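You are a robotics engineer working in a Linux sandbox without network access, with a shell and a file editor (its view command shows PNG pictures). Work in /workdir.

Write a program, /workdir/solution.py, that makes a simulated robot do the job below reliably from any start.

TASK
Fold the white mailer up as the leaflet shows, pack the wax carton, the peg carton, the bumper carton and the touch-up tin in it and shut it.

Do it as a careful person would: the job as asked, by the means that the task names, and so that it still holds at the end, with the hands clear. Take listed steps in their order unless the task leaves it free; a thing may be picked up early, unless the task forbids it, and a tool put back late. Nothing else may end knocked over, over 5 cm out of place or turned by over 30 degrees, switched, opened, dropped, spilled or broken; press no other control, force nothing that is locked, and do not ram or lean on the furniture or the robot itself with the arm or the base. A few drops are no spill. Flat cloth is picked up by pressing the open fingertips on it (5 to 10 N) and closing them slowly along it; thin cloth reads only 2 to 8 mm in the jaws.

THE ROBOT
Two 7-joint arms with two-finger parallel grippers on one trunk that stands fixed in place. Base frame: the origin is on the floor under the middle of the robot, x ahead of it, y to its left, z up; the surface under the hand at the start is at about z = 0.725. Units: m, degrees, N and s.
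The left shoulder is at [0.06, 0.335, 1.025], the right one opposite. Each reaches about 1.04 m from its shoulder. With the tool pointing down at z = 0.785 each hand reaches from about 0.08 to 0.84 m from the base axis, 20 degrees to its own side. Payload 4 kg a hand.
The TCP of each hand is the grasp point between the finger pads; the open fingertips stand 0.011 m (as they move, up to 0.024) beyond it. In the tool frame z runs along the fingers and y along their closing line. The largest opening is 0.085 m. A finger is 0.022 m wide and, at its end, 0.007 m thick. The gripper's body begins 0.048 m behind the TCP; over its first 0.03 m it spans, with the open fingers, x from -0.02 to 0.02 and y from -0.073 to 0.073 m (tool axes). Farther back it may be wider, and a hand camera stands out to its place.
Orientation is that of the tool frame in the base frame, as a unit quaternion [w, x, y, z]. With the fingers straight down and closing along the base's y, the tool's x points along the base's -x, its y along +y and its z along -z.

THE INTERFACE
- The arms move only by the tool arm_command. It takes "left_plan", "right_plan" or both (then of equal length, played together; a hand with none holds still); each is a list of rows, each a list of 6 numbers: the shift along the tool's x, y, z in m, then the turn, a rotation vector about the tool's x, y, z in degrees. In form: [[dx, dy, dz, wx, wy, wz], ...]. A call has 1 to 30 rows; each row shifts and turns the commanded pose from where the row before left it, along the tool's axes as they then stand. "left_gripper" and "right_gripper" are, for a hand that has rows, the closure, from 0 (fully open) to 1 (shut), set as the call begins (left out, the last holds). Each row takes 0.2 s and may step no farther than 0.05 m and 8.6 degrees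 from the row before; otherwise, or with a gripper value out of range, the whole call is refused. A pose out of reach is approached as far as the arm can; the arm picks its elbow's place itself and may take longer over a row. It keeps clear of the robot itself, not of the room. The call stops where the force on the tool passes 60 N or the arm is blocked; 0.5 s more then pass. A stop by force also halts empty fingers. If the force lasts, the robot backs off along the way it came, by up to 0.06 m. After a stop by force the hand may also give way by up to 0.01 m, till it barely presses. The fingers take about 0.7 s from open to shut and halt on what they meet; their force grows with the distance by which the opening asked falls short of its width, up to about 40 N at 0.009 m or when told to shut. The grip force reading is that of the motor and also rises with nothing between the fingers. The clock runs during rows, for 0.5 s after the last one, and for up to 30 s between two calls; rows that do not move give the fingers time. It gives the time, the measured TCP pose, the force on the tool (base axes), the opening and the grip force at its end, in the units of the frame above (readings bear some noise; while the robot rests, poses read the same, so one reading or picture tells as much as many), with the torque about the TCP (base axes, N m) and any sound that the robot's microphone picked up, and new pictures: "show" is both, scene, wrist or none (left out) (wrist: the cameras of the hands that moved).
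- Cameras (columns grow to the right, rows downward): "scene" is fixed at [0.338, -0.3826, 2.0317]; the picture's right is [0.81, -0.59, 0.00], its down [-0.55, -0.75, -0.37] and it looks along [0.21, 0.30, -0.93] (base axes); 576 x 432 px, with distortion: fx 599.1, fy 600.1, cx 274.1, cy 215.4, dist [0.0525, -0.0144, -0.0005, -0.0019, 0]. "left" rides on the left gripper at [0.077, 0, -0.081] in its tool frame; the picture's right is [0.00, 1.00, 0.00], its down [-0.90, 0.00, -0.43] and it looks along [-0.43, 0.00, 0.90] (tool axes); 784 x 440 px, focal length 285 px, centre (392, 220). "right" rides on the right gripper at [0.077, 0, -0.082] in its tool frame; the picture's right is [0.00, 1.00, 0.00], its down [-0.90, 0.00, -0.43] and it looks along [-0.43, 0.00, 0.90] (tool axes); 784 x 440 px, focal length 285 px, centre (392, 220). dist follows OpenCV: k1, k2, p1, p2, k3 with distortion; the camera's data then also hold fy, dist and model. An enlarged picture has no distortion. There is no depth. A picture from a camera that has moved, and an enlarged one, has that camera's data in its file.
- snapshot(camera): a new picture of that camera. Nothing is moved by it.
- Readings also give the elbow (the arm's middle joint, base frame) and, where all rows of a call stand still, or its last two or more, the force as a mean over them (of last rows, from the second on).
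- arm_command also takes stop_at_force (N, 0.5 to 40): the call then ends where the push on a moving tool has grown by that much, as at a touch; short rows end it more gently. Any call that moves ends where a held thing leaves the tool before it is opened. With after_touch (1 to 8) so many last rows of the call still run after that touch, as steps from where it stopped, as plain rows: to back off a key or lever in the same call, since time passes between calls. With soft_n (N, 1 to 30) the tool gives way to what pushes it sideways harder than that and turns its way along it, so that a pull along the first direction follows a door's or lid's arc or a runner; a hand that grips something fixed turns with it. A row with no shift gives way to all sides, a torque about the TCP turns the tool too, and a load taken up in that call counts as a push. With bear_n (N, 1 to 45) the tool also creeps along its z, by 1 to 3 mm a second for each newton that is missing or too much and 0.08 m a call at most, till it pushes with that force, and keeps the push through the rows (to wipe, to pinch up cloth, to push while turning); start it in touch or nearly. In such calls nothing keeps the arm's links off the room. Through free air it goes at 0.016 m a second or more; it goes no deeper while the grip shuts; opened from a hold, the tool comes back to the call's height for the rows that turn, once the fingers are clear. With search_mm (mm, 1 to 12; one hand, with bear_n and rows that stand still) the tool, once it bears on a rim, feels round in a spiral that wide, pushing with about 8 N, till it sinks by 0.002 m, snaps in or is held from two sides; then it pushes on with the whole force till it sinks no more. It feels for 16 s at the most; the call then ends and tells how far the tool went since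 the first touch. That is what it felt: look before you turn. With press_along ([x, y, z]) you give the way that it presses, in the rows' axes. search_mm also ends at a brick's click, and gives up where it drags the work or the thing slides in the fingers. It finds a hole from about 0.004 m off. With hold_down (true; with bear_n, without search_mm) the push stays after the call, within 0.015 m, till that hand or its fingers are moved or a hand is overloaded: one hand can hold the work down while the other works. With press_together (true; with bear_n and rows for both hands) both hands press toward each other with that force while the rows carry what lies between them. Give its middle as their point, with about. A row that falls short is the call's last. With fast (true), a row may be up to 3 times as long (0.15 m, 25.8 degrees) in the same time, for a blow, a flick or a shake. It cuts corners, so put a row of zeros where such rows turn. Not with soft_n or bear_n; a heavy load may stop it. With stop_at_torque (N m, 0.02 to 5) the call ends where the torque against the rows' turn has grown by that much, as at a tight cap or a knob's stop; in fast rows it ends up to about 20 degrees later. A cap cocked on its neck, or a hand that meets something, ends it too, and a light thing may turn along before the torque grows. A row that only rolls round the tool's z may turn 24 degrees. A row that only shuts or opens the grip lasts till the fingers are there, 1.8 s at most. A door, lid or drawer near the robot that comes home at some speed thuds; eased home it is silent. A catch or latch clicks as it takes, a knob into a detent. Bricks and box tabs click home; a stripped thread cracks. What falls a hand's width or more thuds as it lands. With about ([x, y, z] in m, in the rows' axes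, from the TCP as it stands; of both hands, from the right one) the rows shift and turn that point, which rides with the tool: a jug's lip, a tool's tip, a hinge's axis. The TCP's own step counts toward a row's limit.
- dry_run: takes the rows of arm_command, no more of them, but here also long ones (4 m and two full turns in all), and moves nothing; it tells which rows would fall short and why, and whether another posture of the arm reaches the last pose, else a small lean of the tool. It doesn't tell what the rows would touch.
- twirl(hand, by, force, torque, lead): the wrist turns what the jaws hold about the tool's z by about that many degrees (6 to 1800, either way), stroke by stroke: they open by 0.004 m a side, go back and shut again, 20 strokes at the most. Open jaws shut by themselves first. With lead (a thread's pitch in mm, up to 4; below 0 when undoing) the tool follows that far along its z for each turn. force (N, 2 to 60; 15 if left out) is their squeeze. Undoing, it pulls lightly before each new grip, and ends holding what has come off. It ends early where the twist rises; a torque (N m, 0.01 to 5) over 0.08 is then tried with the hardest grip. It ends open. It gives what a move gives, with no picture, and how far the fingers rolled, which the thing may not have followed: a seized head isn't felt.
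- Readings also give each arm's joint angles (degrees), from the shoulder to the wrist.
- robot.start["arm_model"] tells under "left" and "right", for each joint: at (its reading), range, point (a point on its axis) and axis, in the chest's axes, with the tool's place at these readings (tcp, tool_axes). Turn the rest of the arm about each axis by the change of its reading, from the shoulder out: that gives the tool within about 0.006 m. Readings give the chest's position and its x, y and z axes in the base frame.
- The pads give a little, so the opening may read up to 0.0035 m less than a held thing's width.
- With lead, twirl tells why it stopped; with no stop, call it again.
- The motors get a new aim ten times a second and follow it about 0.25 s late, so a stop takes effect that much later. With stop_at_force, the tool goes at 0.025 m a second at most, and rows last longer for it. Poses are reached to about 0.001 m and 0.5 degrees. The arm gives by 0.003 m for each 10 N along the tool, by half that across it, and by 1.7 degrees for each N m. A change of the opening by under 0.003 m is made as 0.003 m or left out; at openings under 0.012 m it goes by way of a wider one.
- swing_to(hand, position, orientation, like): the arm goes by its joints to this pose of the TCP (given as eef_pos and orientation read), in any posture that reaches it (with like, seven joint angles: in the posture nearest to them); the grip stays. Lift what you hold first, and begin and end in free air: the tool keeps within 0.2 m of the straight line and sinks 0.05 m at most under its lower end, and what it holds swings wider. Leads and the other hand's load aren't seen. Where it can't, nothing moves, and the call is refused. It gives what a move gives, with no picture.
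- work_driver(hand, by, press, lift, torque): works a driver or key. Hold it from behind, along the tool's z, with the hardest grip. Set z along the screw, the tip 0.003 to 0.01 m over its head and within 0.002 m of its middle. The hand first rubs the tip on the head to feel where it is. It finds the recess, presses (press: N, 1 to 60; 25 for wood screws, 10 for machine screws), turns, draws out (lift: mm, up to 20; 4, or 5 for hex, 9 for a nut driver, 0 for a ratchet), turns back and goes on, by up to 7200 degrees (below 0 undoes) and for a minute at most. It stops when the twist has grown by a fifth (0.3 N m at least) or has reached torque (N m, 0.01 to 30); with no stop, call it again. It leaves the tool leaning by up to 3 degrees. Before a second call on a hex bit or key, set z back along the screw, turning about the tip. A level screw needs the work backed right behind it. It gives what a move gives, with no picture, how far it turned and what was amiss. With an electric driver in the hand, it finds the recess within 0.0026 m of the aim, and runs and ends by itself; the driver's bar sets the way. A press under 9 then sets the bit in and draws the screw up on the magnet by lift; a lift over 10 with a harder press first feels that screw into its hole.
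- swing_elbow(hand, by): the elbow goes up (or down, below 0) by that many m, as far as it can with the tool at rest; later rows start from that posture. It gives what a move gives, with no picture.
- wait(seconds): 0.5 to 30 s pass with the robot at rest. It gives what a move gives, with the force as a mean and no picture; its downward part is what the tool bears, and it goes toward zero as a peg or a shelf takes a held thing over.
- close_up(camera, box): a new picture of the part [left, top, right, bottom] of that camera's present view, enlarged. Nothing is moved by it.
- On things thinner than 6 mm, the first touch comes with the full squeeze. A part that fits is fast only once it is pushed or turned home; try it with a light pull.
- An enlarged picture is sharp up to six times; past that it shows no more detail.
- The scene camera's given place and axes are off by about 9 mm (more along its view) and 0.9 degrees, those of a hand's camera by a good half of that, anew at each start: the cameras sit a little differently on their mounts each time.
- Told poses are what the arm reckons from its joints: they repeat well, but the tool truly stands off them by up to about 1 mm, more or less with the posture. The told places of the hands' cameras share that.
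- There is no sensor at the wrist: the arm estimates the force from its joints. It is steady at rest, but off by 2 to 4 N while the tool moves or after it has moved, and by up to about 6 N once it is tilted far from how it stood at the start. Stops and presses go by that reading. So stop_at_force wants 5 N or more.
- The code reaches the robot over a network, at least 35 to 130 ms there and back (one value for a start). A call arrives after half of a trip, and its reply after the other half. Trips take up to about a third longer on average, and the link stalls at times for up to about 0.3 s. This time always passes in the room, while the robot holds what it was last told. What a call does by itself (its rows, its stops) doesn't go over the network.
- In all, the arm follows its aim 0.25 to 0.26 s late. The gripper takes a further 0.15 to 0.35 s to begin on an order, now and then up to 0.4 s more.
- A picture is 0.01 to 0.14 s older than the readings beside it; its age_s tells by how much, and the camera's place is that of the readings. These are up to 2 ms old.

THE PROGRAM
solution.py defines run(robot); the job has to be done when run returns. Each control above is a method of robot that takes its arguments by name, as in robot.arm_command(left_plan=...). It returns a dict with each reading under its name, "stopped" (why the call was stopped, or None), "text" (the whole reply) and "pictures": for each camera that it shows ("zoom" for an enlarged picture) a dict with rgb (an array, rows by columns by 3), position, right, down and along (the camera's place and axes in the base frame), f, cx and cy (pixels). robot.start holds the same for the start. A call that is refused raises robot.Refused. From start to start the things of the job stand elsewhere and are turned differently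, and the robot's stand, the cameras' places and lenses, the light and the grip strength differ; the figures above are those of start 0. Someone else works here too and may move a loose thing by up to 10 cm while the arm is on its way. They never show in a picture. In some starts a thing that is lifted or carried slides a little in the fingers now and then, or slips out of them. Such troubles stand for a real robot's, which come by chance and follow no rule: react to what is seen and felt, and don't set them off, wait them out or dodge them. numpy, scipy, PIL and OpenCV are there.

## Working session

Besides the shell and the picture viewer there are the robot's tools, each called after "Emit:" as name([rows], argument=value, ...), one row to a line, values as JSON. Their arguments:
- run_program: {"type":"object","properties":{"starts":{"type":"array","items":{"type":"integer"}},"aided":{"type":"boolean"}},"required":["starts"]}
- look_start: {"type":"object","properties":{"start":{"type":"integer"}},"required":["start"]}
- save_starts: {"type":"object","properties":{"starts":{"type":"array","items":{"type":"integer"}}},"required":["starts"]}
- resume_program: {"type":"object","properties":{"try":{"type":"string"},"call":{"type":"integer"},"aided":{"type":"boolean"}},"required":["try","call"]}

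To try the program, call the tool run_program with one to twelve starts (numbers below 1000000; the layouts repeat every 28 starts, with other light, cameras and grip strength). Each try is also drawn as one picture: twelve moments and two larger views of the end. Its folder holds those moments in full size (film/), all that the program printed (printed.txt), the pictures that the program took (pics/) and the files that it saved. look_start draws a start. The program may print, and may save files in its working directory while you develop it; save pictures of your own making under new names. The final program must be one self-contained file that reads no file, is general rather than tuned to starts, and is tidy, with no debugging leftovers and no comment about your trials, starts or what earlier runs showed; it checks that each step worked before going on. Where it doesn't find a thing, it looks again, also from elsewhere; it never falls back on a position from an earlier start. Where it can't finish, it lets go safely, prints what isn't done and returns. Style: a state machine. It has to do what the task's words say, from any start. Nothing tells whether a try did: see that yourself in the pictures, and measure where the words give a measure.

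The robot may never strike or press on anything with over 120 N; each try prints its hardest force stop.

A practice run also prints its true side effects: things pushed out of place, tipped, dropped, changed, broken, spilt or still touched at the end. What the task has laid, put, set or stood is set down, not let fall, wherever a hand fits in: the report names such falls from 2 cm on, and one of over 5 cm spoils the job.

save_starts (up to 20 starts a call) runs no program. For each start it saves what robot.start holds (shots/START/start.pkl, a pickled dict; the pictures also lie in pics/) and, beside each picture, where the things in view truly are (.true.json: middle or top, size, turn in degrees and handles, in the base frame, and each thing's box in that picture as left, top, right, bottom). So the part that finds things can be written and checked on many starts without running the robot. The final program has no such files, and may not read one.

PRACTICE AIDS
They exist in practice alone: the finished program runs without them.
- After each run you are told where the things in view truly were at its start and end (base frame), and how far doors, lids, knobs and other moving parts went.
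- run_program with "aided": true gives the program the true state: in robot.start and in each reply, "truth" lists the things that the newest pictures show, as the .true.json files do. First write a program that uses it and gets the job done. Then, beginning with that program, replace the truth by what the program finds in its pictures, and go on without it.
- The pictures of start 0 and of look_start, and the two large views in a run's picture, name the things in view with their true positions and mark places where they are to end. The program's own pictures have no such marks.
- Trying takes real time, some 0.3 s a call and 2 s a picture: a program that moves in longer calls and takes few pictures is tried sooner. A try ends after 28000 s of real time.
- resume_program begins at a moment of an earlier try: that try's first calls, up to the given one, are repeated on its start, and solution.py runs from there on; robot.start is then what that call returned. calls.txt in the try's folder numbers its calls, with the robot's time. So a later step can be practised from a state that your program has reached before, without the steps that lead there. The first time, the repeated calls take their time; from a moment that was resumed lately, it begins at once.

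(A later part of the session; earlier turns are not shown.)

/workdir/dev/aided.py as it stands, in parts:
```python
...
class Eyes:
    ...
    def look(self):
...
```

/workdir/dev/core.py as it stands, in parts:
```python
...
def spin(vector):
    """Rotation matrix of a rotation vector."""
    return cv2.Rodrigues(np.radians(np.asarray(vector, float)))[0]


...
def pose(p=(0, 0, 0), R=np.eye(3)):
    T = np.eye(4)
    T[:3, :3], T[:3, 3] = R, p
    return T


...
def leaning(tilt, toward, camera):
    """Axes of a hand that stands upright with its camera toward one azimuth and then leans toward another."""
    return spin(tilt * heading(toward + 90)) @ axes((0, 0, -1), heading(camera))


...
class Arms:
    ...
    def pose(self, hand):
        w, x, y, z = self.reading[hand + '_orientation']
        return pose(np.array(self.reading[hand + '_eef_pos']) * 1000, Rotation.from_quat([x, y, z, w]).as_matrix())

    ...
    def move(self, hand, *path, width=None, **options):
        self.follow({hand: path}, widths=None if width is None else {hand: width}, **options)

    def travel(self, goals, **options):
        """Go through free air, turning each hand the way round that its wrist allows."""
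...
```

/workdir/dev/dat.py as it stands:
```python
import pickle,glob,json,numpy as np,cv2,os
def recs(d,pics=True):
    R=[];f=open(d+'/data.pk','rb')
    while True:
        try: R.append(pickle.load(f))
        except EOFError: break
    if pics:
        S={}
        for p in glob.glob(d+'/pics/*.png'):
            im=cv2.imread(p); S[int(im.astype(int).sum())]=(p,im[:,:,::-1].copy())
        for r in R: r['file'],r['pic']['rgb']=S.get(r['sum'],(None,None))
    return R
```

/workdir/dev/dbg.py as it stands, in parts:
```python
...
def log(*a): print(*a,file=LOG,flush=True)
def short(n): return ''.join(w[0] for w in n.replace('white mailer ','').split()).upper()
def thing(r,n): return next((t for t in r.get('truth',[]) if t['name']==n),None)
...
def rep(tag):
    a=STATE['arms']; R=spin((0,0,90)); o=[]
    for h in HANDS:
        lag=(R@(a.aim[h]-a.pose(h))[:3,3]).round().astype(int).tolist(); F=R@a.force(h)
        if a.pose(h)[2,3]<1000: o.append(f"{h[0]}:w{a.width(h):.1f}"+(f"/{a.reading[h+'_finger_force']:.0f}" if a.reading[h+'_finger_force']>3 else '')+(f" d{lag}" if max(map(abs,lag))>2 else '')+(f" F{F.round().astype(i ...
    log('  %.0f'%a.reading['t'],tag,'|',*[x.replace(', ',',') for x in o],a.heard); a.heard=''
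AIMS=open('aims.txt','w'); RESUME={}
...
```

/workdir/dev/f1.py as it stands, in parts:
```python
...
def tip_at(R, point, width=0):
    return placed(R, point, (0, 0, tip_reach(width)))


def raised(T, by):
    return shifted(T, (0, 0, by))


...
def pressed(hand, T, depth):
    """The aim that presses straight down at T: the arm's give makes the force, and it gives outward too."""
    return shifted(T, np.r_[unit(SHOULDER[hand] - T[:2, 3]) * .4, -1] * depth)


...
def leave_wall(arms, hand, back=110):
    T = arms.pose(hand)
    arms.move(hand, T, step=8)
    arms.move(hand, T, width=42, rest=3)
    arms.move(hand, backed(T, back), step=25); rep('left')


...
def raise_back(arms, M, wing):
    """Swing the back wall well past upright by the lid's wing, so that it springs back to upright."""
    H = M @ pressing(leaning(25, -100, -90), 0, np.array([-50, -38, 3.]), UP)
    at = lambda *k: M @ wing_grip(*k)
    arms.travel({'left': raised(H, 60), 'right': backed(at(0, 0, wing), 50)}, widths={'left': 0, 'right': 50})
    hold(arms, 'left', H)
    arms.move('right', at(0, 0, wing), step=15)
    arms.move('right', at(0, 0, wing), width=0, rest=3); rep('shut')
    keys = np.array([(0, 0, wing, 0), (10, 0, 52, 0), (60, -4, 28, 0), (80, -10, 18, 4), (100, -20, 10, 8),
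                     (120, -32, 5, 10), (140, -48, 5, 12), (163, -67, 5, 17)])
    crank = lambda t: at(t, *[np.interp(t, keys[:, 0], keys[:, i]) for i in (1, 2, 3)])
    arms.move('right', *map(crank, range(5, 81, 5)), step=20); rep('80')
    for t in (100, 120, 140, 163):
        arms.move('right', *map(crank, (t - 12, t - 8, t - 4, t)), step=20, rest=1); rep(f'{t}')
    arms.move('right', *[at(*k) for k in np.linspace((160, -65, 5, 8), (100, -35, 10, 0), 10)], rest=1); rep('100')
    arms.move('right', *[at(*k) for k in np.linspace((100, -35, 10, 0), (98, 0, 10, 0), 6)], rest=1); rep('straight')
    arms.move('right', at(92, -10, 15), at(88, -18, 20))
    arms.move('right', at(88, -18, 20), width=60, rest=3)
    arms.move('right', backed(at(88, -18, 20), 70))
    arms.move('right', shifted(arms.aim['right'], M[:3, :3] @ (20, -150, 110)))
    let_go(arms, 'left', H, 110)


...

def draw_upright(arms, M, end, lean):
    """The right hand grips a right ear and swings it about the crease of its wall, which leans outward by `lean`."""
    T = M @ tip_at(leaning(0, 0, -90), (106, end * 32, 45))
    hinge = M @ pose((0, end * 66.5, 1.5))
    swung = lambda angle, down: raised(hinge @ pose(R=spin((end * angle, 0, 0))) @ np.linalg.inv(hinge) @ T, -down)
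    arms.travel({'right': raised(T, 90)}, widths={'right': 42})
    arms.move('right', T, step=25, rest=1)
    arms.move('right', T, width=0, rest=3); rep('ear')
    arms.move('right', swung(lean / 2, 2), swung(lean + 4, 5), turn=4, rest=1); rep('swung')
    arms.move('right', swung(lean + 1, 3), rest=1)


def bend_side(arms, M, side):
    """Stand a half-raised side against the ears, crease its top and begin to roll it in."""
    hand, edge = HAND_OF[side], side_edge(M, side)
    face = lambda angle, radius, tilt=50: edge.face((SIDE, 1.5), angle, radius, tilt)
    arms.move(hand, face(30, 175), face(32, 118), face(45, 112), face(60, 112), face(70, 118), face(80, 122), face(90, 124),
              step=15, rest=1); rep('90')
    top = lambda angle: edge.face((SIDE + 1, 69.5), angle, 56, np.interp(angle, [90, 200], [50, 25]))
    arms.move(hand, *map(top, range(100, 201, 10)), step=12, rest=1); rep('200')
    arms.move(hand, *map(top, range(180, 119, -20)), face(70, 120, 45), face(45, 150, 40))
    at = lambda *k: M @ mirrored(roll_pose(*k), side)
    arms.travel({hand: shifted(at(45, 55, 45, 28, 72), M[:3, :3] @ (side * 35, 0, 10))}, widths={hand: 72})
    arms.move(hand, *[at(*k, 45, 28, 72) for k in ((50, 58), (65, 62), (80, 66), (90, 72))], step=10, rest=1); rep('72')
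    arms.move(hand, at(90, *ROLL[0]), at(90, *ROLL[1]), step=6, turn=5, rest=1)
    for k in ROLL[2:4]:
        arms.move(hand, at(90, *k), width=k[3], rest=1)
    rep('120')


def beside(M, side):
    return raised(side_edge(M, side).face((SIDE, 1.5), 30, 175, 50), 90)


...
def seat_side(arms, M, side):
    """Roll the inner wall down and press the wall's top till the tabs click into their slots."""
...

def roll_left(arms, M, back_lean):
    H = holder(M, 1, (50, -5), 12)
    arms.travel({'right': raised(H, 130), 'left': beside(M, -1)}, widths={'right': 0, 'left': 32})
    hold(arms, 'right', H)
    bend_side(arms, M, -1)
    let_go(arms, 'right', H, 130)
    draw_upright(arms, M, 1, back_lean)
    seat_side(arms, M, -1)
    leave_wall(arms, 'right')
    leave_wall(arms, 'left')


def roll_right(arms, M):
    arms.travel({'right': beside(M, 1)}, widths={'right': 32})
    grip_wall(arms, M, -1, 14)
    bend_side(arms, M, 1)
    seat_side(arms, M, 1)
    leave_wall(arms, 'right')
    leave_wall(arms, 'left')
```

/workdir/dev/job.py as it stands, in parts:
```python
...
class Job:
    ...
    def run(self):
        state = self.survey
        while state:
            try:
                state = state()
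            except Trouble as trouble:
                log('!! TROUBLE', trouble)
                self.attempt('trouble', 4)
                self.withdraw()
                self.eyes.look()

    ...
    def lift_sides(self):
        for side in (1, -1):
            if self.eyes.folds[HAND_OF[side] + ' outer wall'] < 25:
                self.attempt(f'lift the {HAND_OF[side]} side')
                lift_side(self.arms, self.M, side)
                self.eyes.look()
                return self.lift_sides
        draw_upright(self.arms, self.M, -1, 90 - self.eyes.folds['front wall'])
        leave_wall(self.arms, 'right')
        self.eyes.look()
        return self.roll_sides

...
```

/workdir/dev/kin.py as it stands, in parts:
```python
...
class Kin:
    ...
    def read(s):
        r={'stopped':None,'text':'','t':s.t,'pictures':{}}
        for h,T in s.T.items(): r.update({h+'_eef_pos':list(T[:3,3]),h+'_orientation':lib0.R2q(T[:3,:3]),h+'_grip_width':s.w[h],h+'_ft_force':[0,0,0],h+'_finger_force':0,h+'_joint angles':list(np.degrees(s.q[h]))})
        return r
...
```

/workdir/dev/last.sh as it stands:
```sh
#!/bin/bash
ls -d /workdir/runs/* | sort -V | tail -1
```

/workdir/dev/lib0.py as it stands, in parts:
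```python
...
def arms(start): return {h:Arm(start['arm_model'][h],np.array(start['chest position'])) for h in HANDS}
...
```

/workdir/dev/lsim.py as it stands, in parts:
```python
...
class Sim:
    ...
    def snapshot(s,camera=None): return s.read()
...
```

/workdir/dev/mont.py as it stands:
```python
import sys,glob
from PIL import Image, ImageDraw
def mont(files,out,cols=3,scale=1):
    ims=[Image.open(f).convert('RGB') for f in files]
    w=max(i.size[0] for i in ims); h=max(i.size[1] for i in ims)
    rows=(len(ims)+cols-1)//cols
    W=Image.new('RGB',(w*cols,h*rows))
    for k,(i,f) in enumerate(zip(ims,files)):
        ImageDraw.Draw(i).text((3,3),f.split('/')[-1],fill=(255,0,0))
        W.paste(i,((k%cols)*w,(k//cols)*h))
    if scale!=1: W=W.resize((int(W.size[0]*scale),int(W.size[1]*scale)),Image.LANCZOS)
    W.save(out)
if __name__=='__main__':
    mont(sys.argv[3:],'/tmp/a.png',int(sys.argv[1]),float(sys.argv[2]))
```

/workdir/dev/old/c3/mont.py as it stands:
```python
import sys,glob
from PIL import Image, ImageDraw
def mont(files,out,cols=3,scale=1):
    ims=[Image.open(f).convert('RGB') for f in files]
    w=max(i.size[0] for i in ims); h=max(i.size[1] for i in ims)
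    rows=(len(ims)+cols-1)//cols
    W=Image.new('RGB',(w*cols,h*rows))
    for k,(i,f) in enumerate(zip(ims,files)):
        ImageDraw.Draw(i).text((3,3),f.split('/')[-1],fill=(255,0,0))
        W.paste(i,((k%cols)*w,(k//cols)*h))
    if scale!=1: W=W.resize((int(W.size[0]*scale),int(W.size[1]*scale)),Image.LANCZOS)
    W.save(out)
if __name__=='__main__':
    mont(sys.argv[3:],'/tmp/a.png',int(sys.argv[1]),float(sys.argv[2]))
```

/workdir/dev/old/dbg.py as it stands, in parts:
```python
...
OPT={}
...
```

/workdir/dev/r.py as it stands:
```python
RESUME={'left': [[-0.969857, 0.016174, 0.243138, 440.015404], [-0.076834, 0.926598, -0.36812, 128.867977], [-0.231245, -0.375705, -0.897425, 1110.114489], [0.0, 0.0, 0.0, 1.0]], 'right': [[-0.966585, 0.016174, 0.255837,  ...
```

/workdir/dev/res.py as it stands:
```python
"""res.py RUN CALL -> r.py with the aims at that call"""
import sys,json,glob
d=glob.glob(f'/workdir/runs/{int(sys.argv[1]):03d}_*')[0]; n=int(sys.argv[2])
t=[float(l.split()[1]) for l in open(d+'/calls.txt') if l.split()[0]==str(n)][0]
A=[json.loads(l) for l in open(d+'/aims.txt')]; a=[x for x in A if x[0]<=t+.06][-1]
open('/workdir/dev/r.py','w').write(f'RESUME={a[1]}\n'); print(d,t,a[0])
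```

```bash
cd /workdir/runs; sed -n '/^7[0-9] /,/^9[0-9] /p' 045_start33/trace.txt | cut -c1-330 | sed 's/[a-z]* joints allow a turn about the tool.s z of: \[[^]]*\]//g' | head -24; cat /workdir/dev/kin.py | head -60
```

```text
70 105.5 arm_c l[-57,34,-56,103,-24,56,116] r[-65,43,-74,105,-8,50,100]  
73 109.0 arm_c l[-54,11,-81,98,-3,58,155] r[-55,23,-97,99,18,59,133]  
76 114.9 arm_c l[36,34,-8,121,76,18,66] r[-10,84,-29,21,-18,91,9]  
77 116.4 arm_c l[36,42,-9,122,107,19,35] 
78 118.1 arm_c l[33,44,-14,124,115,24,27] 
79 119.5 arm_c r[-9,84,-29,28,-18,83,10] 
80 121.7 arm_c r[-9,84,-29,28,-18,83,10] 
81 125.5 arm_c r[-52,86,-71,100,-5,26,84] 
82 127.1 arm_c r[-54,92,-74,100,1,33,93] 
83 128.7 arm_c r[-56,96,-74,100,5,38,100] 
84 130.2 arm_c r[-58,98,-73,104,8,35,105] 
85 131.8 arm_c r[-61,103,-71,106,12,34,110] 
86 134.6 arm_c r[-49,88,-70,91,-5,41,81] 
87 136.7 arm_c r[-58,98,-76,106,9,28,105] 
88 138.3 arm_c r[-53,86,-71,104,-5,22,83] 
89 140.4 arm_c r[-53,85,-71,104,-5,22,83] 
90 142.2 arm_c r[-61,82,-71,104,-4,31,82] 
"""Perfect-tracking stand-in: wrist reach, joint 6/7 per step."""
import sys,pickle,numpy as np,math,os
from scipy.spatial.transform import Rotation as Rot
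import lib0
class Kin:
    class Refused(Exception): pass
    def __init__(s):
        st=pickle.load(open('/workdir/shots/0/start.pkl','rb')); s.T={h:lib0.pose(st[h+'_eef_pos'],lib0.q2R(st[h+'_orientation'])) for h in lib0.HANDS}
        s.arm=lib0.arms(st); s.q={h:s.arm[h].at.copy() for h in s.T}; s.w={h:.085 for h in s.T}; s.t=0; s.rec=[]; s.start=s.read(); s.ik=True
    def read(s):
        r={'stopped':None,'text':'','t':s.t,'pictures':{}}
        for h,T in s.T.items(): r.update({h+'_eef_pos':list(T[:3,3]),h+'_orientation':lib0.R2q(T[:3,:3]),h+'_grip_width':s.w[h],h+'_ft_force':[0,0,0],h+'_finger_force':0,h+'_joint angles':list(np.degrees(s.q[h]))})
        return r
    def post(s,h):
        # elbow swung out by 20 deg from the top of its circle
        g=1 if h=='left' else -1; S=np.array([.06,g*.335,1.025]); T=s.T[h]; W=T[:3,3]-.31*T[:3,2]; d=np.linalg.norm(W-S); u=(W-S)/d; dd=min(d,.7349)
        a=(.4208**2-.3144**2+dd*dd)/(2*dd); r=math.sqrt(max(.4208**2-a*a,0)); up=lib0.unit(np.array([0,0,1.])-u*u[2]); out=np.cross(up,u)*g
        E=S+a*u+r*(math.cos(.35)*up+math.sin(.35)*out); f=lib0.unit(W-E); z=T[:3,2]
        q6=math.degrees(math.acos(f@z)); n=lib0.unit(f-z*(f@z)); q7=-g*math.degrees(math.atan2(np.cross(n,T[:3,0])@-z,n@T[:3,0]))
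        return d*1000,q6,q7,E,W
    def arm_command(s,**a):
        P={h:a[h+'_plan'] for h in s.T if h+'_plan' in a}
        for h in s.T:
            if h+'_gripper' in a: s.w[h]=.0852*(1-a[h+'_gripper'])+(.004 if .03<.0852*(1-a[h+'_gripper'])<.058 else 0)
        for i in range(len(next(iter(P.values())))):
            for h,p in P.items():
                assert np.linalg.norm(p[i][:3])<=.05001 and np.linalg.norm(p[i][3:])<=8.601,p[i]
                s.T[h]=s.T[h]@lib0.pose(p[i][:3],Rot.from_rotvec(np.radians(p[i][3:])).as_matrix())
            s.t+=.2; s.rec.append({h:(*s.post(h),s.T[h].copy(),s.w[h]) for h in s.T})
        s.t+=.6
        return s.read()
    def swing_to(s,hand,position,orientation,like=None):
        s.T[hand]=lib0.pose(position,lib0.q2R(orientation)); s.t+=2; return s.read()
def capsules(r):
    d,_,_,E,W,T,w=r; p=lambda *v:T[:3,3]+T[:3,:3]@np.array(v)/1e3; w=w*500
    return [(E,W,.045),(W,p(0,0,-130),.044),(p(0,w+15,-45),p(0,-w-15,-45),.02),(p(0,0,-130),p(0,0,-70),.038),(p(0,w+3,20),p(0,w+12,-45),.011),(p(0,-w-3,20),p(0,-w-12,-45),.011),(p(30,0,-100),p(85,0,-100),.018),(p(62,25,-165),p(62,-25,-165),.03)]
def gap(a,b):
    t=np.linspace(0,1,9)[:,None]; A=np.vstack([np.c_[p+(q-p)*t,np.full(9,r)] for p,q,r in capsules(a)]); B=np.vstack([np.c_[p+(q-p)*t,np.full(9,r)] for p,q,r in capsules(b)])
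    return 1000*(np.linalg.norm(A[:,None,:3]-B[None,:,:3],axis=2)-A[:,None,3]-B[None,:,3]).min()
def summary(K,name):
    R,K.rec=K.rec,[]
    if not R: return
    o=f'{name:22s} {len(R)*.2:4.0f}s'
    for h in lib0.HANDS:
        A=np.array([r[h][:3] for r in R]); o+=f' | {h[0]} d{A[:,0].min():4.0f}-{A[:,0].max():4.0f} q6<{A[:,1].max():4.0f} |q7|<{np.abs(A[:,2]).max():4.0f}'
    print(o,f"gap {min(gap(r['left'],r['right']) for r in R[::2]):.0f}")
def load(files):
    g={}; os.chdir('/tmp'); exec(compile(''.join(open('/workdir/dev/'+f).read() for f in files),'sol','exec'),g); g.update(log=lambda *a:0,rep=lambda *a:0,OPT={}); return g
if __name__=='__main__':
    g=load(['core.py','model.py','f1.py','f2.py','p1.py','aided.py']); globals().update({k:v for k,v in g.items() if not k.startswith('__')})
    x,y,yaw=map(float,sys.argv[1:4]); M=pose((x,y,TABLE),spin((0,0,yaw))); K=Kin(); A=Arms(K)
    def look(): A.travel({HAND_OF[side]: M @ viewpoint((side * 135, -150, 400), (0, 20, 40), -90) for side in (-1, 1)})
    for n,f in (('lift_wing',lambda:lift_wing(A,M)),('raise_back',lambda:raise_back(A,M,45)),('raise_front',lambda:raise_front(A,M)),('ears r',lambda:fold_ears(A,M,1,[1,-1])),('ears l',lambda:fold_ears(A,M,-1,[1,-1])),
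        ('lift r',lambda:lift_side(A,M,1)),('lift l',lambda:lift_side(A,M,-1)),('upright',lambda:(draw_upright(A,M,-1,3),leave_wall(A,'right'))),('roll_left',lambda:roll_left(A,M,5)),('roll_right',lambda:roll_right(A,M)),
        ('wing l',lambda:fold_wing(A,M,-1,-20,182)),('wing r',lambda:fold_wing(A,M,1,-10,182)),('tuck',lambda:bend_tuck(A,M,-10)),('lid',lambda:shut_lid(A,M,-10))):
        look(); f(); look(); summary(K,n)
    print(K.t)
```

```bash
cd /workdir/dev; python3 - <<'E'
from dat import *
R=recs('/workdir/runs/045_start33')
for i,r in enumerate(R): print(i,r['tag'][:12],r['camera'],int(r['t']),os.path.basename(r['file'] or '-'),end=' | ')
import mont
L=[r['file'] for r in R if r['tag'] in('side','look') and 360<r['t']<380]
mont.mont(L,'/tmp/a.png',2,1)
E
```

```text
0 survey left 4 004_left.png | 1 survey right 4 005_right.png | 2 survey left 8 008_left.png | 3 survey right 8 009_right.png | 4 survey left 11 011_left.png | 5 survey right 11 012_right.png | 6 after scene 11 013_scene.png | 7 side left 15 015_left.png | 8 side right 15 016_right.png | 9 look left 19 019_left.png | 10 look right 19 020_right.png | 11 find bumper  right 22 022_right.png | 12 find bumper  right 23 024_right.png | 13 after scene 52 045_scene.png | 14 side left 55 047_left.png | 15 side right 55 048_right.png | 16 look left 59 051_left.png | 17 look right 59 052_right.png | 18 after scene 71 061_scene.png | 19 side left 74 063_left.png | 20 side right 74 064_right.png | 21 look left 77 067_left.png | 22 look right 77 068_right.png | 23 after scene 102 084_scene.png | 24 side left 105 086_left.png | 25 side right 105 087_right.png | 26 look left 109 090_left.png | 27 look right 109 091_right.png | 28 after scene 145 114_scene.png | 29 side left 150 116_left.png | 30 side right 150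 117_right.png | 31 look left 154 120_left.png | 32 look right 154 121_right.png | 33 after scene 190 139_scene.png | 34 side left 195 141_left.png | 35 side right 195 142_right.png | 36 look left 200 144_left.png | 37 look right 200 145_right.png | 38 after scene 234 162_scene.png | 39 side left 237 164_left.png | 40 side right 237 165_right.png | 41 look left 241 167_left.png | 42 look right 241 168_right.png | 43 after scene 277 185_scene.png | 44 side left 281 187_left.png | 45 side right 281 188_right.png | 46 look left 284 190_left.png | 47 look right 284 191_right.png | 48 after scene 311 205_scene.png | 49 side left 314 207_left.png | 50 side right 314 208_right.png | 51 look left 317 210_left.png | 52 look right 317 211_right.png | 53 after scene 343 224_scene.png | 54 side left 346 226_left.png | 55 side right 346 227_right.png | 56 look left 349 229_left.png | 57 look right 349 230_right.png | 58 after scene 364 240_scene.png | 59 side left 368 242_left.png | 60 side right 368 243_right.png | 61 look left 371 245_left.png | 62 look right 371 246_right.png | 63 after scene 450 289_scene.png | 64 side left 455 291_left.png | 65 side right 455 292_right.png | 66 look left 459 294_left.png | 67 look right 459 295_right.png | 
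```

View /tmp/a.png

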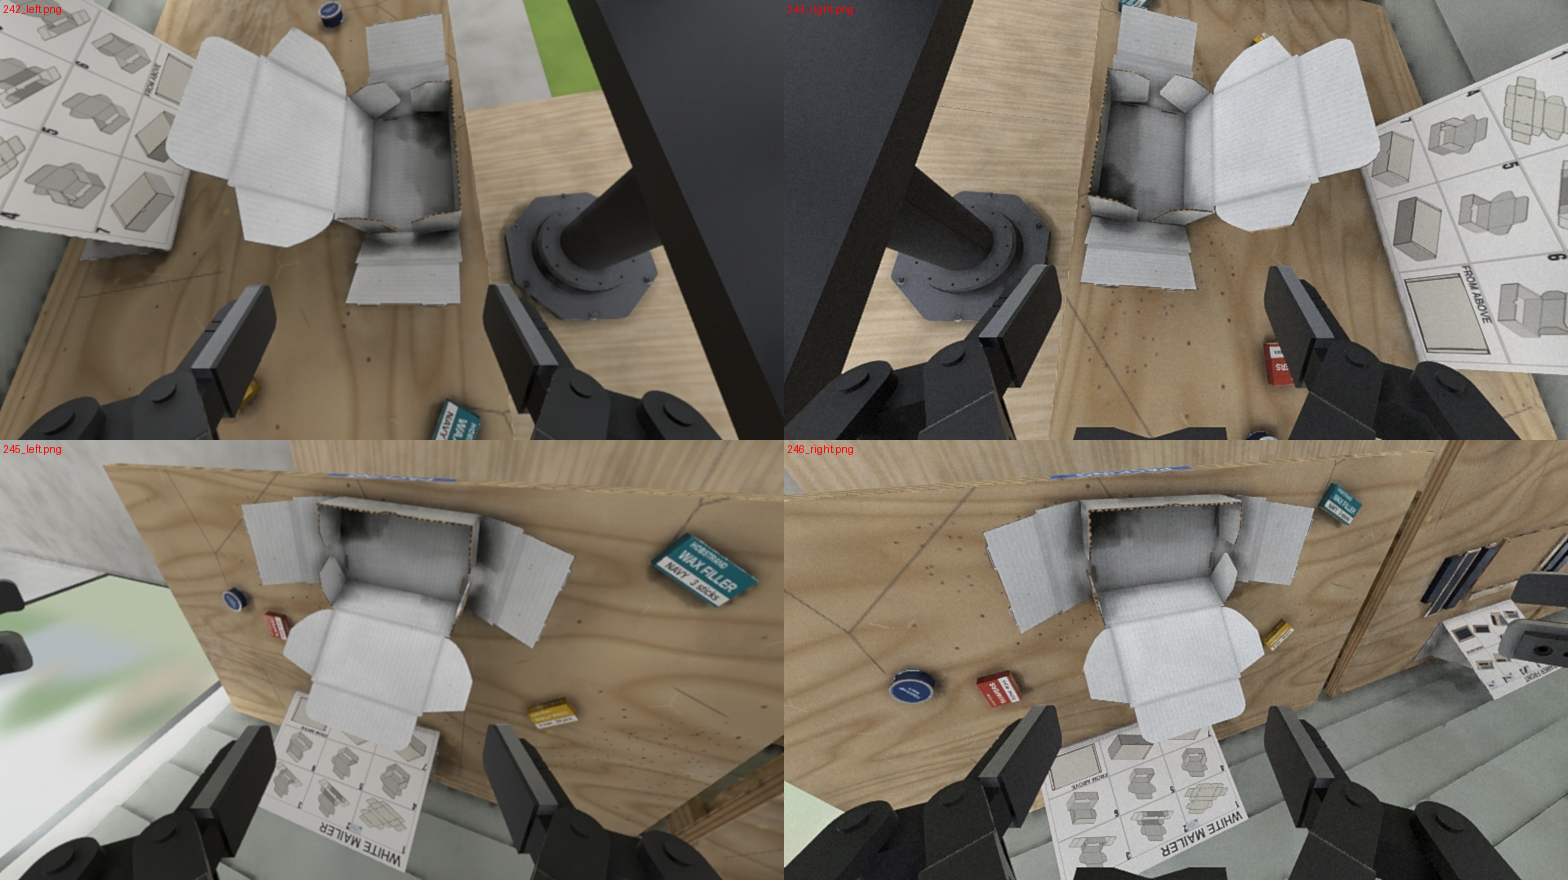

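```bash
cd /workdir/dev; mkdir -p old/c4; cp *.py old/c4/; python3 - <<'E'
import re
s=open('f1.py').read()
a=s.index('def draw_upright'); b=s.index('def bend_side')
s=s[:a]+'''def draw_upright(arms, M, end, lean, press):
    """The right hand grips a right ear and swings it about the crease of its wall, which leans outward by `lean`."""
    T = M @ tip_at(leaning(10, -90 * end, -90), (105.3, end * 30, 32))
    hinge = M @ pose((0, end * 66.5, 1.5))
    swung = lambda angle, down=0: raised(hinge @ pose(R=spin((end * angle, 0, 0))) @ np.linalg.inv(hinge) @ T, -down)
    arms.travel({'right': raised(swung(-lean), 90)}, widths={'right': 42})
    arms.move('right', swung(-lean), step=25, rest=1)
    arms.move('right', swung(-lean), width=0, rest=3); rep('ear')
    arms.move('right', swung(-lean / 2, 2), swung(4, 5), turn=4, rest=1); rep('swung')
    arms.move('right', swung(.5, press), rest=1); rep('upright')


'''+s[b:]
a=s.index('def roll_left'); b=s.index('def roll_right')
s=s[:a]+'''def roll_left(arms, M, back_lean):
    draw_upright(arms, M, 1, back_lean, 8)
    arms.travel({'left': beside(M, -1)}, widths={'left': 32})
    bend_side(arms, M, -1)
    seat_side(arms, M, -1)
    leave_wall(arms, 'right')
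    leave_wall(arms, 'left')


'''+s[b:]
s=s.replace("""    arms.move('right', *[at(*k) for k in np.linspace((160, -65, 5, 8)""","""    arms.move('left', pressed('left', H, 14), step=6)
    arms.move('right', *[at(*k) for k in np.linspace((160, -65, 5, 8)""")
open('f1.py','w').write(s)
s=open('job.py').read()
s=s.replace("90 - self.eyes.folds['front wall'])","90 - self.eyes.folds['front wall'], 3)")
s=s.replace("""        state = self.survey
""","""        state = self.survey
        if 'start' in OPT: state = getattr(self, OPT['start']); self.eyes.items = self.items; self.eyes.folds.update(OPT.get('folds', {})); self.eyes.look()
""")
open('job.py','w').write(s)
s=open('dbg.py').read()
s=s.replace("""    log('  %.0f'%a.reading['t'],tag,'|',""","""    if OPT.get('watch') and re.search(OPT['watch'],tag):
        r=a.robot._r.snapshot(camera='scene'); m=thing(r,'white mailer')
        ch={t['name'][13:]:t['now'] for t in r['truth'] if 'now' in t and abs(t['now']-WAS.get(t['name'][13:],0))>1.5}; WAS.update(ch)
        o.append('|| '+(f"{m['centre'][0]*1e3:.0f} {m['centre'][1]*1e3:.0f} {m['centre'][2]*1e3-726:.0f} {m['yaw']:.0f} " if m else '')+' '.join(f"{short(k)}={v:.0f}" for k,v in ch.items()))
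    log('  %.0f'%a.reading['t'],tag,'|',""")
open('dbg.py','w').write(s)
s=open('res.py').read()
s=s.replace("""open('/workdir/dev/r.py','w').write(f'RESUME={a[1]}\\n')""","""open('/workdir/dev/r.py','w').write(f'RESUME={a[1]}\\nOPT.update({sys.argv[3] if len(sys.argv)>3 else ""})\\n')""")
s=s.replace("d=glob.glob(f'/workdir/runs/{int(sys.argv[1]):03d}_*')[0]","d='/workdir/runs/'+sys.argv[1]")
open('res.py','w').write(s)
E
grep -n " 371\.\| 368\.\|^24[0-9] " ../runs/045_start33/calls.txt | head -12; head -3 ../runs/045_start33/calls.txt
```

```text
206:206 368.1 s arm_command
207:207 368.2 s snapshot
208:208 368.2 s snapshot
209:209 371.6 s arm_command
210:210 371.7 s snapshot
211:211 371.8 s snapshot
240:240 432.0 s arm_command
241:241 433.1 s arm_command
242:242 434.4 s arm_command
243:243 435.6 s arm_command
244:244 436.6 s arm_command
245:245 438.5 s arm_command
1 1.6 s swing_to
2 2.8 s swing_to
3 4.4 s arm_command
```

```bash
cd /workdir/dev; python3 res.py 045_start33 211 "start='roll_sides', folds={'back wall':65}, watch='^(upright|90|200|72|120|150|180|palm -12|left)'"; cat r.py | cut -c1-100; ./mk.sh core.py dbg.py r.py model.py f1.py f2.py p1.py aided.py job.py
```

```text
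/workdir/runs/045_start33 371.8 371.6
RESUME={'left': [[-0.969857, 0.016174, 0.243138, 440.015404], [-0.076834, 0.926598, -0.36812, 128.86
OPT.update(start='roll_sides', folds={'back wall':65}, watch='^(upright|90|200|72|120|150|180|palm -
built
```

Emit:
resume_program(try="045_start33", call=211, aided=true)

```text
start 33: the program ran to its end; ended at 884 s after 313 calls; force stops 0; side effects: none; picture: runs/046_start33/film.png
truly, at the start (base frame, m): white mailer middle [0.554, 0.044, 0.726], turned -121.0 degrees; wax carton middle [0.478, 0.37, 0.733], turned 64.0 degrees; white mailer inside top [0.558, 0.042, 0.728], turned -121.0 degrees; peg carton middle [0.76, 0.302, 0.735], turned 134.0 degrees; bumper carton middle [0.624, -0.257, 0.734], turned 109.0 degrees; touch-up tin middle [0.654, -0.401, 0.737], turned -160.0 degrees; white mailer right inner wall middle [0.444, -0.142, 0.726], turned to 0.0 degrees (shut 90.0, open 0.0); white mailer right wall top middle [0.463, -0.111, 0.726], turned to 0.0 degrees (shut 90.0, open 0.0); white mailer right back ear middle [0.571, -0.122, 0.726], turned to 0.0 degrees (shut 90.0, open 0.0); white mailer left front ear middle [0.537, 0.211, 0.726], turned to -0.0 degrees (shut 90.0, open 0.0); white mailer right outer wall middle [0.482, -0.078, 0.726], turned to 0.0 degrees (shut 90.0, open 0.0); white mailer right lid wing middle [0.664, -0.163, 0.726], turned to 0.0 degrees (shut 90.0, open 0.0); white mailer front wall middle [0.468, 0.095, 0.726], turned to 0.0 degrees (shut 90.0, open 0.0); white mailer left outer wall middle [0.627, 0.167, 0.726], turned to 0.0 degrees (shut 90.0, open 0.0); white mailer left wall top middle [0.646, 0.199, 0.726], turned to 0.0 degrees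 (shut 90.0, open 0.0); white mailer left inner wall middle [0.664, 0.231, 0.726], turned to 0.0 degrees (shut 90.0, open 0.0)
truly, at the end (base frame, m): white mailer middle [0.539, -0.006, 0.726], turned -97.0 degrees; wax carton middle [0.549, 0.061, 0.736], turned -6.0 degrees; peg carton middle [0.535, -0.069, 0.738], turned 173.0 degrees; touch-up tin middle [0.508, 0.001, 0.74], turned -171.0 degrees; white mailer tuck flap middle [0.472, 0.002, 0.881], turned to 14.2 degrees (shut 90.0, open 0.0); white mailer right lid wing middle [0.526, -0.102, 0.812], turned to 90.4 degrees (shut 90.0, open 0.0); white mailer left lid wing middle [0.548, 0.09, 0.812], turned to 91.1 degrees (shut 90.0, open 0.0); white mailer lid middle [0.553, -0.008, 0.832], turned to 54.4 degrees (shut 90.0, open 0.0); white mailer right wall top middle [0.527, -0.11, 0.795], turned to 88.9 degrees (shut 90.0, open 0.0); white mailer left wall top middle [0.551, 0.099, 0.795], turned to 90.3 degrees (shut 90.0, open 0.0); white mailer right outer wall middle [0.526, -0.114, 0.761], turned to 89.6 degrees (shut 90.0, open 0.0); white mailer right inner wall middle [0.527, -0.107, 0.761], turned to 90.5 degrees (shut 90.0, open 0.0); white mailer left outer wall middle [0.552, 0.102, 0.761], turned to 89.6 degrees (shut 90.0, open 0.0); white mailer front wall middle [0.473, 0.002, 0.76], turned to 89.7 degrees (shut 90.0, open 0.0); white mailer back wall middle [0.605, -0.014, 0.761], turned to 89.9 degrees (shut 90.0, open 0.0)
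truly, parts that move: white mailer right inner wall turns from 90 (shut) to 0 (open) degrees: 0 at the start, 0 to 99.8 on the way, 90.5 at the end; white mailer right wall top turns from 90 (shut) to 0 (open) degrees: 0 at the start, -0.1 to 99.2 on the way, 88.9 at the end; white mailer right back ear turns from 90 (shut) to 0 (open) degrees: 0 at the start, -73 to 156.9 on the way, 89.6 at the end; white mailer left front ear turns from 90 (shut) to 0 (open) degrees: -0 at the start, -77.3 to 156.8 on the way, 89.6 at the end; white mailer right outer wall turns from 90 (shut) to 0 (open) degrees: 0 at the start, -0.3 to 90.4 on the way, 89.6 at the end; white mailer right lid wing turns from 90 (shut) to 0 (open) degrees: 0 at the start, 0 to 172 on the way, 90.4 at the end; white mailer front wall turns from 90 (shut) to 0 (open) degrees: 0 at the start, 0 to 161.1 on the way, 89.7 at the end; white mailer left outer wall turns from 90 (shut) to 0 (open) degrees: 0 at the start, -1.4 to 90.4 on the way, 89.6 at the end
not done: shut the lid
```

```bash
cd /workdir/dev; cut -c1-200 $(./last.sh)/log.txt
```

```text
379 LOOK 502.0 2.0 -93.0 BW=65 RIW=1 RLW=24 LIW=1 RWT=1 LWT=1 LFE=82 RFE=84 RBE=80 LOW=38 LBE=80
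   stale FW BW L ROW
== roll the left side in 1
  386 ear | r:w2.9/20 
  389 swung | r:w2.9/20 d[1,-4,-6] F[1,3,12] 
  390 upright | r:w2.9/20 d[0,-2,-6] F[0,-1,15] || 505 3 1 -93 RBE=90 ROW=39 BW=92 FW=87 L=-18 LBE=88 
  398 90 | l:w31.9 r:w2.9/20 d[0,-2,-6] F[0,-1,14] || 505 3 1 -93 LIW=4 LWT=4 LOW=87 
  402 200 | l:w31.9 r:w2.9/20 d[1,-2,-6] F[2,0,15] || 505 3 0 -93 LIW=47 LWT=66 LOW=90 LFE=90 LBE=90 
  412 72 | l:w71.9 r:w2.9/20 d[1,-2,-6] F[3,-2,14] || 505 3 0 -93 LWT=46 LIW=27 
  417 120 | l:w60.5 r:w2.9/20 d[1,-2,-6] F[3,0,15] || 505 3 0 -93 LWT=65 LIW=51 
  418 130 | l:w50.8 r:w2.9/20 d[1,-2,-6] F[2,0,14] 
  420 140 | l:w43.1 r:w2.9/20 d[1,-2,-6] F[3,0,15] 
  421 150 | l:w37.6 r:w2.9/20 d[1,-2,-6] F[3,0,15] || 505 3 0 -93 LIW=78 LWT=70 
  422 160 | l:w29.3 r:w2.9/20 d[1,-2,-6] F[3,0,15] 
  423 170 | l:w20.9 d[3,-1,-1] F[-3,0,5] r:w2.9/20 d[1,-2,-6] F[3,0,14] 
  424 180 | l:w10.8/4 F[-2,1,6] r:w2.9/20 d[1,-2,-6] F[3,0,14] || 505 3 0 -93 LIW=111 
STOP stopped in row 5 (left hand): the held thing left the tool; the commanded pose i
  428 leant | l:w9.7 r:w2.9/20 d[1,-2,-6] F[1,0,12] 
  429 palm 12 | l:w9.2 r:w2.9/19 d[1,-2,-6] F[0,-1,12] 
  430 palm 4 | l:w9.7 d[1,0,-8] F[-4,-2,16] r:w2.9/20 d[1,-2,-6] F[0,0,12] 
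  432 palm -4 | l:w9.9 d[0,0,-16] F[-7,-5,31] r:w2.9/20 d[1,-2,-6] F[0,0,11] 
  433 palm -12 | l:w10.3/5 d[0,0,-23] F[-7,-8,44] r:w2.9/20 d[1,-2,-6] F[0,1,9] || 503 3 0 -92 LIW=97 LWT=82 click, click
  438 left | l:w9.9/4 d[0,-1,-22] F[-6,-6,42] r:w42.0 || 503 2 1 -92 LIW=87 LWT=94 
  442 left | l:w42.5 r:w42.0 || 502 2 0 -93 RBE=88 
451 LOOK 502.0 2.0 -93.0 BW=65 LWT=93
   stale FW BW
== roll the right side in 1
  461 wall | l:w9.7/24 d[0,0,-14] F[-5,-8,28] r:w31.7 
  466 90 | l:w9.9/25 d[1,0,-13] F[-7,-7,27] r:w31.7 F[8,-3,-2] || 502 2 4 -93 RIW=8 RWT=8 ROW=80 RLW=56 RFE=89 
  470 200 | l:w9.7/24 d[-1,-1,-13] F[-5,-4,24] r:w31.7 || 502 2 0 -93 RIW=11 RWT=99 ROW=90 RBE=90 BW=88 
  480 72 | l:w9.7/25 d[-1,-1,-12] F[-4,-3,22] r:w71.5 || 502 2 0 -93 RWT=69 RIW=3 ROW=87 RLW=28 
  484 120 | l:w9.7/25 d[-1,-1,-12] F[-4,-2,21] r:w60.7 || 503 2 0 -93 RWT=99 RIW=15 ROW=88 
  485 130 | l:w9.7/25 d[-1,-1,-11] F[-4,-2,21] r:w50.4 
  486 140 | l:w9.7/25 d[-1,-1,-11] F[-4,-3,20] r:w43.6 
  488 150 | l:w9.7/25 d[-1,-1,-11] F[-4,-2,20] r:w37.2 || 503 2 0 -93 RIW=49 
  490 160 | l:w9.7/25 d[-1,-1,-11] F[-4,-2,19] r:w28.8/3 
  491 170 | l:w9.7/25 d[-1,-1,-11] F[-4,-2,20] r:w26.0/19 d[1,0,-4] F[1,-2,10] 
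  492 180 | l:w9.7/26 d[-1,-1,-11] F[-4,-2,18] r:w18.7/18 d[3,0,-7] F[1,-2,16] || 503 2 0 -93 RIW=95 ROW=90 RWT=75 
STOP stopped in row 6 (right hand): the held thing left the tool; the commanded pose 
  496 leant | l:w9.7/24 d[-1,-2,-10] F[-2,-2,20] r:w9.7/23 click, click
  497 palm 12 | l:w9.7/25 d[-1,-2,-10] F[-1,-1,19] r:w9.7/23 d[-1,0,-7] F[6,-3,15] 
  498 palm 4 | l:w9.7/25 d[-1,-2,-10] F[-1,0,19] r:w9.7/23 d[-1,0,-14] F[9,-8,31] 
  499 palm -4 | l:w9.7/25 d[-1,-2,-10] F[-1,0,20] r:w9.7/24 d[-1,-1,-17] F[9,-8,34] 
  500 palm -12 | l:w9.7/25 d[-1,-2,-10] F[-1,0,18] r:w9.7/23 d[-1,-1,-23] F[11,-9,46] || 503 1 0 -93 RIW=93 RWT=88 FW=89 
  505 left | l:w9.7/25 d[-1,-2,-9] F[-1,0,19] r:w42.5 || 502 1 0 -93 RIW=91 
  510 left | l:w42.5 r:w42.5 || 502 1 0 -93  
518 LOOK 502.0 1.0 -93.0 BW=65 LIW=88 RWT=88 LWT=92 L=-22
   stale BW LBE
== pack the wax carton 1
   low [0. 0.]
  530 grip (40, 180, 8, 0) | l:w39.6/12 
  531 up | l:w39.6/12 
  539 down | l:w39.6/12 
  546 slid | l:w0.0/19 
   moved wax carton [0.51, 0.068, 0.736] -2.0
556 LOOK 503.0 4.0 -93.0 BW=89
   stale LBE RBE
== pack the peg carton 1
   low [0. 0.]
  573 grip (45, 0, 8, 0) | l:w44.4/12 
  574 up | l:w44.4/11 
  590 down | l:w44.4/12 
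  597 slid | l:w0.0/21 
   moved peg carton [0.503, -0.062, 0.738] 176.0
607 LOOK 502.0 1.0 -93.0 
   stale LBE RBE
== pack the bumper carton 1
   low [0. 0.]
  617 grip (50, 0, 8, 0) | r:w49.5/11 
  618 up | r:w49.5/12 
  627 down | r:w49.3/12 
   moved bumper carton [0.532, 0.003, 0.737] 177.0
640 LOOK 502.0 1.0 -93.0 
   stale LBE RBE
== pack the touch-up tin 1
   low [0. 0.]
  651 grip (50, 345, 8, 0) | r:w49.3/18 
  652 up | r:w49.3/18 
  660 down | r:w49.3/19 
   moved touch-up tin [0.474, 0.004, 0.74] -168.0
673 LOOK 502.0 1.0 -93.0 
   stale LBE RBE
== fold the left wing 1
  680 wall | l:w9.7/25 d[-1,0,-5] F[0,-2,11] 
  692 pinched | l:w9.7/25 d[-1,-1,-5] F[0,-2,10] r:w2.9/20 
  694 upright | l:w9.7/25 d[-1,-1,-5] F[0,-2,9] r:w2.9/20 d[-1,-2,-7] F[4,-2,10] || 503 0 0 -93 TF=2 L=-2 BW=91 
  699 left | l:w41.6 r:w2.9/20 d[-1,-2,-7] F[4,-2,10] || 503 0 0 -93  
  706 90 | l:w0.0/19 r:w3.3/20 d[1,-1,-7] F[2,-1,9] || 500 0 0 -92 LLW=88 
  709 peak | l:w0.0/18 r:w3.3/20 d[0,-4,-7] F[3,1,8] 
728 LOOK 509.0 0.0 -93.0 LIW=89 LLW=91 LWT=91 L=-13
   stale LBE RBE
== fold the right wing 1
  734 wall | r:w9.7/24 d[1,-1,-6] F[3,-2,13] 
  747 pinched | l:w3.3/20 r:w9.7/25 d[1,-1,-6] F[3,-3,11] 
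  750 upright | l:w2.9/20 d[1,-2,-7] F[-4,2,9] r:w9.7/24 d[1,-1,-6] F[3,-2,11] || 510 1 0 -93 L=-2 
  754 left | l:w2.9/20 d[1,-2,-7] F[-4,3,9] r:w41.6 || 510 1 0 -93  
  761 90 | l:w2.9/20 d[1,-2,-7] F[-3,3,9] r:w0.0/18 F[6,-4,0] || 510 1 0 -93 RLW=87 
  764 peak | l:w3.3/20 d[1,-4,-7] F[-3,4,9] r:w0.0/18 F[6,-8,1] 
782 LOOK 515.0 0.0 -93.0 RLW=90 L=-12
   stale LBE RBE
== fold the tuck flap 1
  788 wall | r:w9.7/25 d[0,0,-5] F[3,-3,14] 
  800 pinched | l:w2.9/20 r:w9.7/25 d[0,0,-5] F[3,-2,11] 
  806 tuck | l:w2.9/20 d[0,0,-5] r:w9.7/25 d[0,-1,-4] F[2,-1,10] 
  818 left | l:w44.9 r:w41.6 || 516 1 0 -93 TF=59 
829 LOOK 516.0 1.0 -93.0 
   stale LBE RBE
== shut the lid 1
  841 held | r:w0.0/15 d[2,-5,-12] F[0,0,25] 
  850 behind | l:w84.7 r:w0.0/15 d[2,-5,-12] F[0,0,25] 
  854 45 | l:w85.1 r:w0.0/15 d[2,-5,-12] F[0,0,25] 
  856 (47, 60) | l:w77.7/23 d[0,-2,-3] r:w0.0/15 d[2,-5,-12] F[0,0,25] 
  857 (48, 78) | l:w73.7/23 d[0,0,-6] F[-2,0,9] r:w0.0/15 d[2,-5,-12] F[0,0,26] 
  859 (50, 97) | l:w69.5/20 d[0,0,-5] F[-1,-2,9] r:w0.0/15 d[2,-5,-12] F[0,0,25] 
  860 (54, 116) | l:w66.4/23 d[-1,0,-7] F[0,-2,9] r:w0.0/15 d[2,-5,-12] F[0,0,25] 
  861 (63, 116) | l:w67.1/25 d[0,0,-8] F[-3,-3,12] r:w0.0/15 d[2,-5,-12] F[1,0,25] 
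  863 (71, 110) | l:w70.8/24 d[0,2,-7] F[-3,-6,12] r:w0.0/15 d[2,-5,-12] F[0,0,25] 
  865 upright | l:w73.9/20 d[0,8,-2] F[-3,-12,10] r:w0.0/17 d[-1,-7,-12] F[3,-1,22] || 533 -4 1 -96 TF=7 L=80 
  867 down | l:w62.0/6 d[1,7,-1] F[-3,-8,7] r:w0.0/16 d[1,-4,-13] F[2,-4,26] 
  868 pressed | l:w69.5/22 d[1,4,-10] F[-8,-10,24] r:w0.0/15 d[1,-4,-13] F[2,-4,26] 
STOP stopped in row 5 (left hand): the held thing left the tool; the commanded pose i
   moved white mailer [0.539, -0.006, 0.726] -97.0
   moved wax carton [0.549, 0.061, 0.736] -6.0
   moved peg carton [0.535, -0.069, 0.738] 173.0
   moved bumper carton [0.568, -0.005, 0.737] 173.0
   moved touch-up tin [0.508, 0.001, 0.74] -171.0
884 LOOK 539.0 -6.0 -97.0 BW=90 TF=14 L=54
   stale LFE LBE RFE RBE
== shut the lid 2
```

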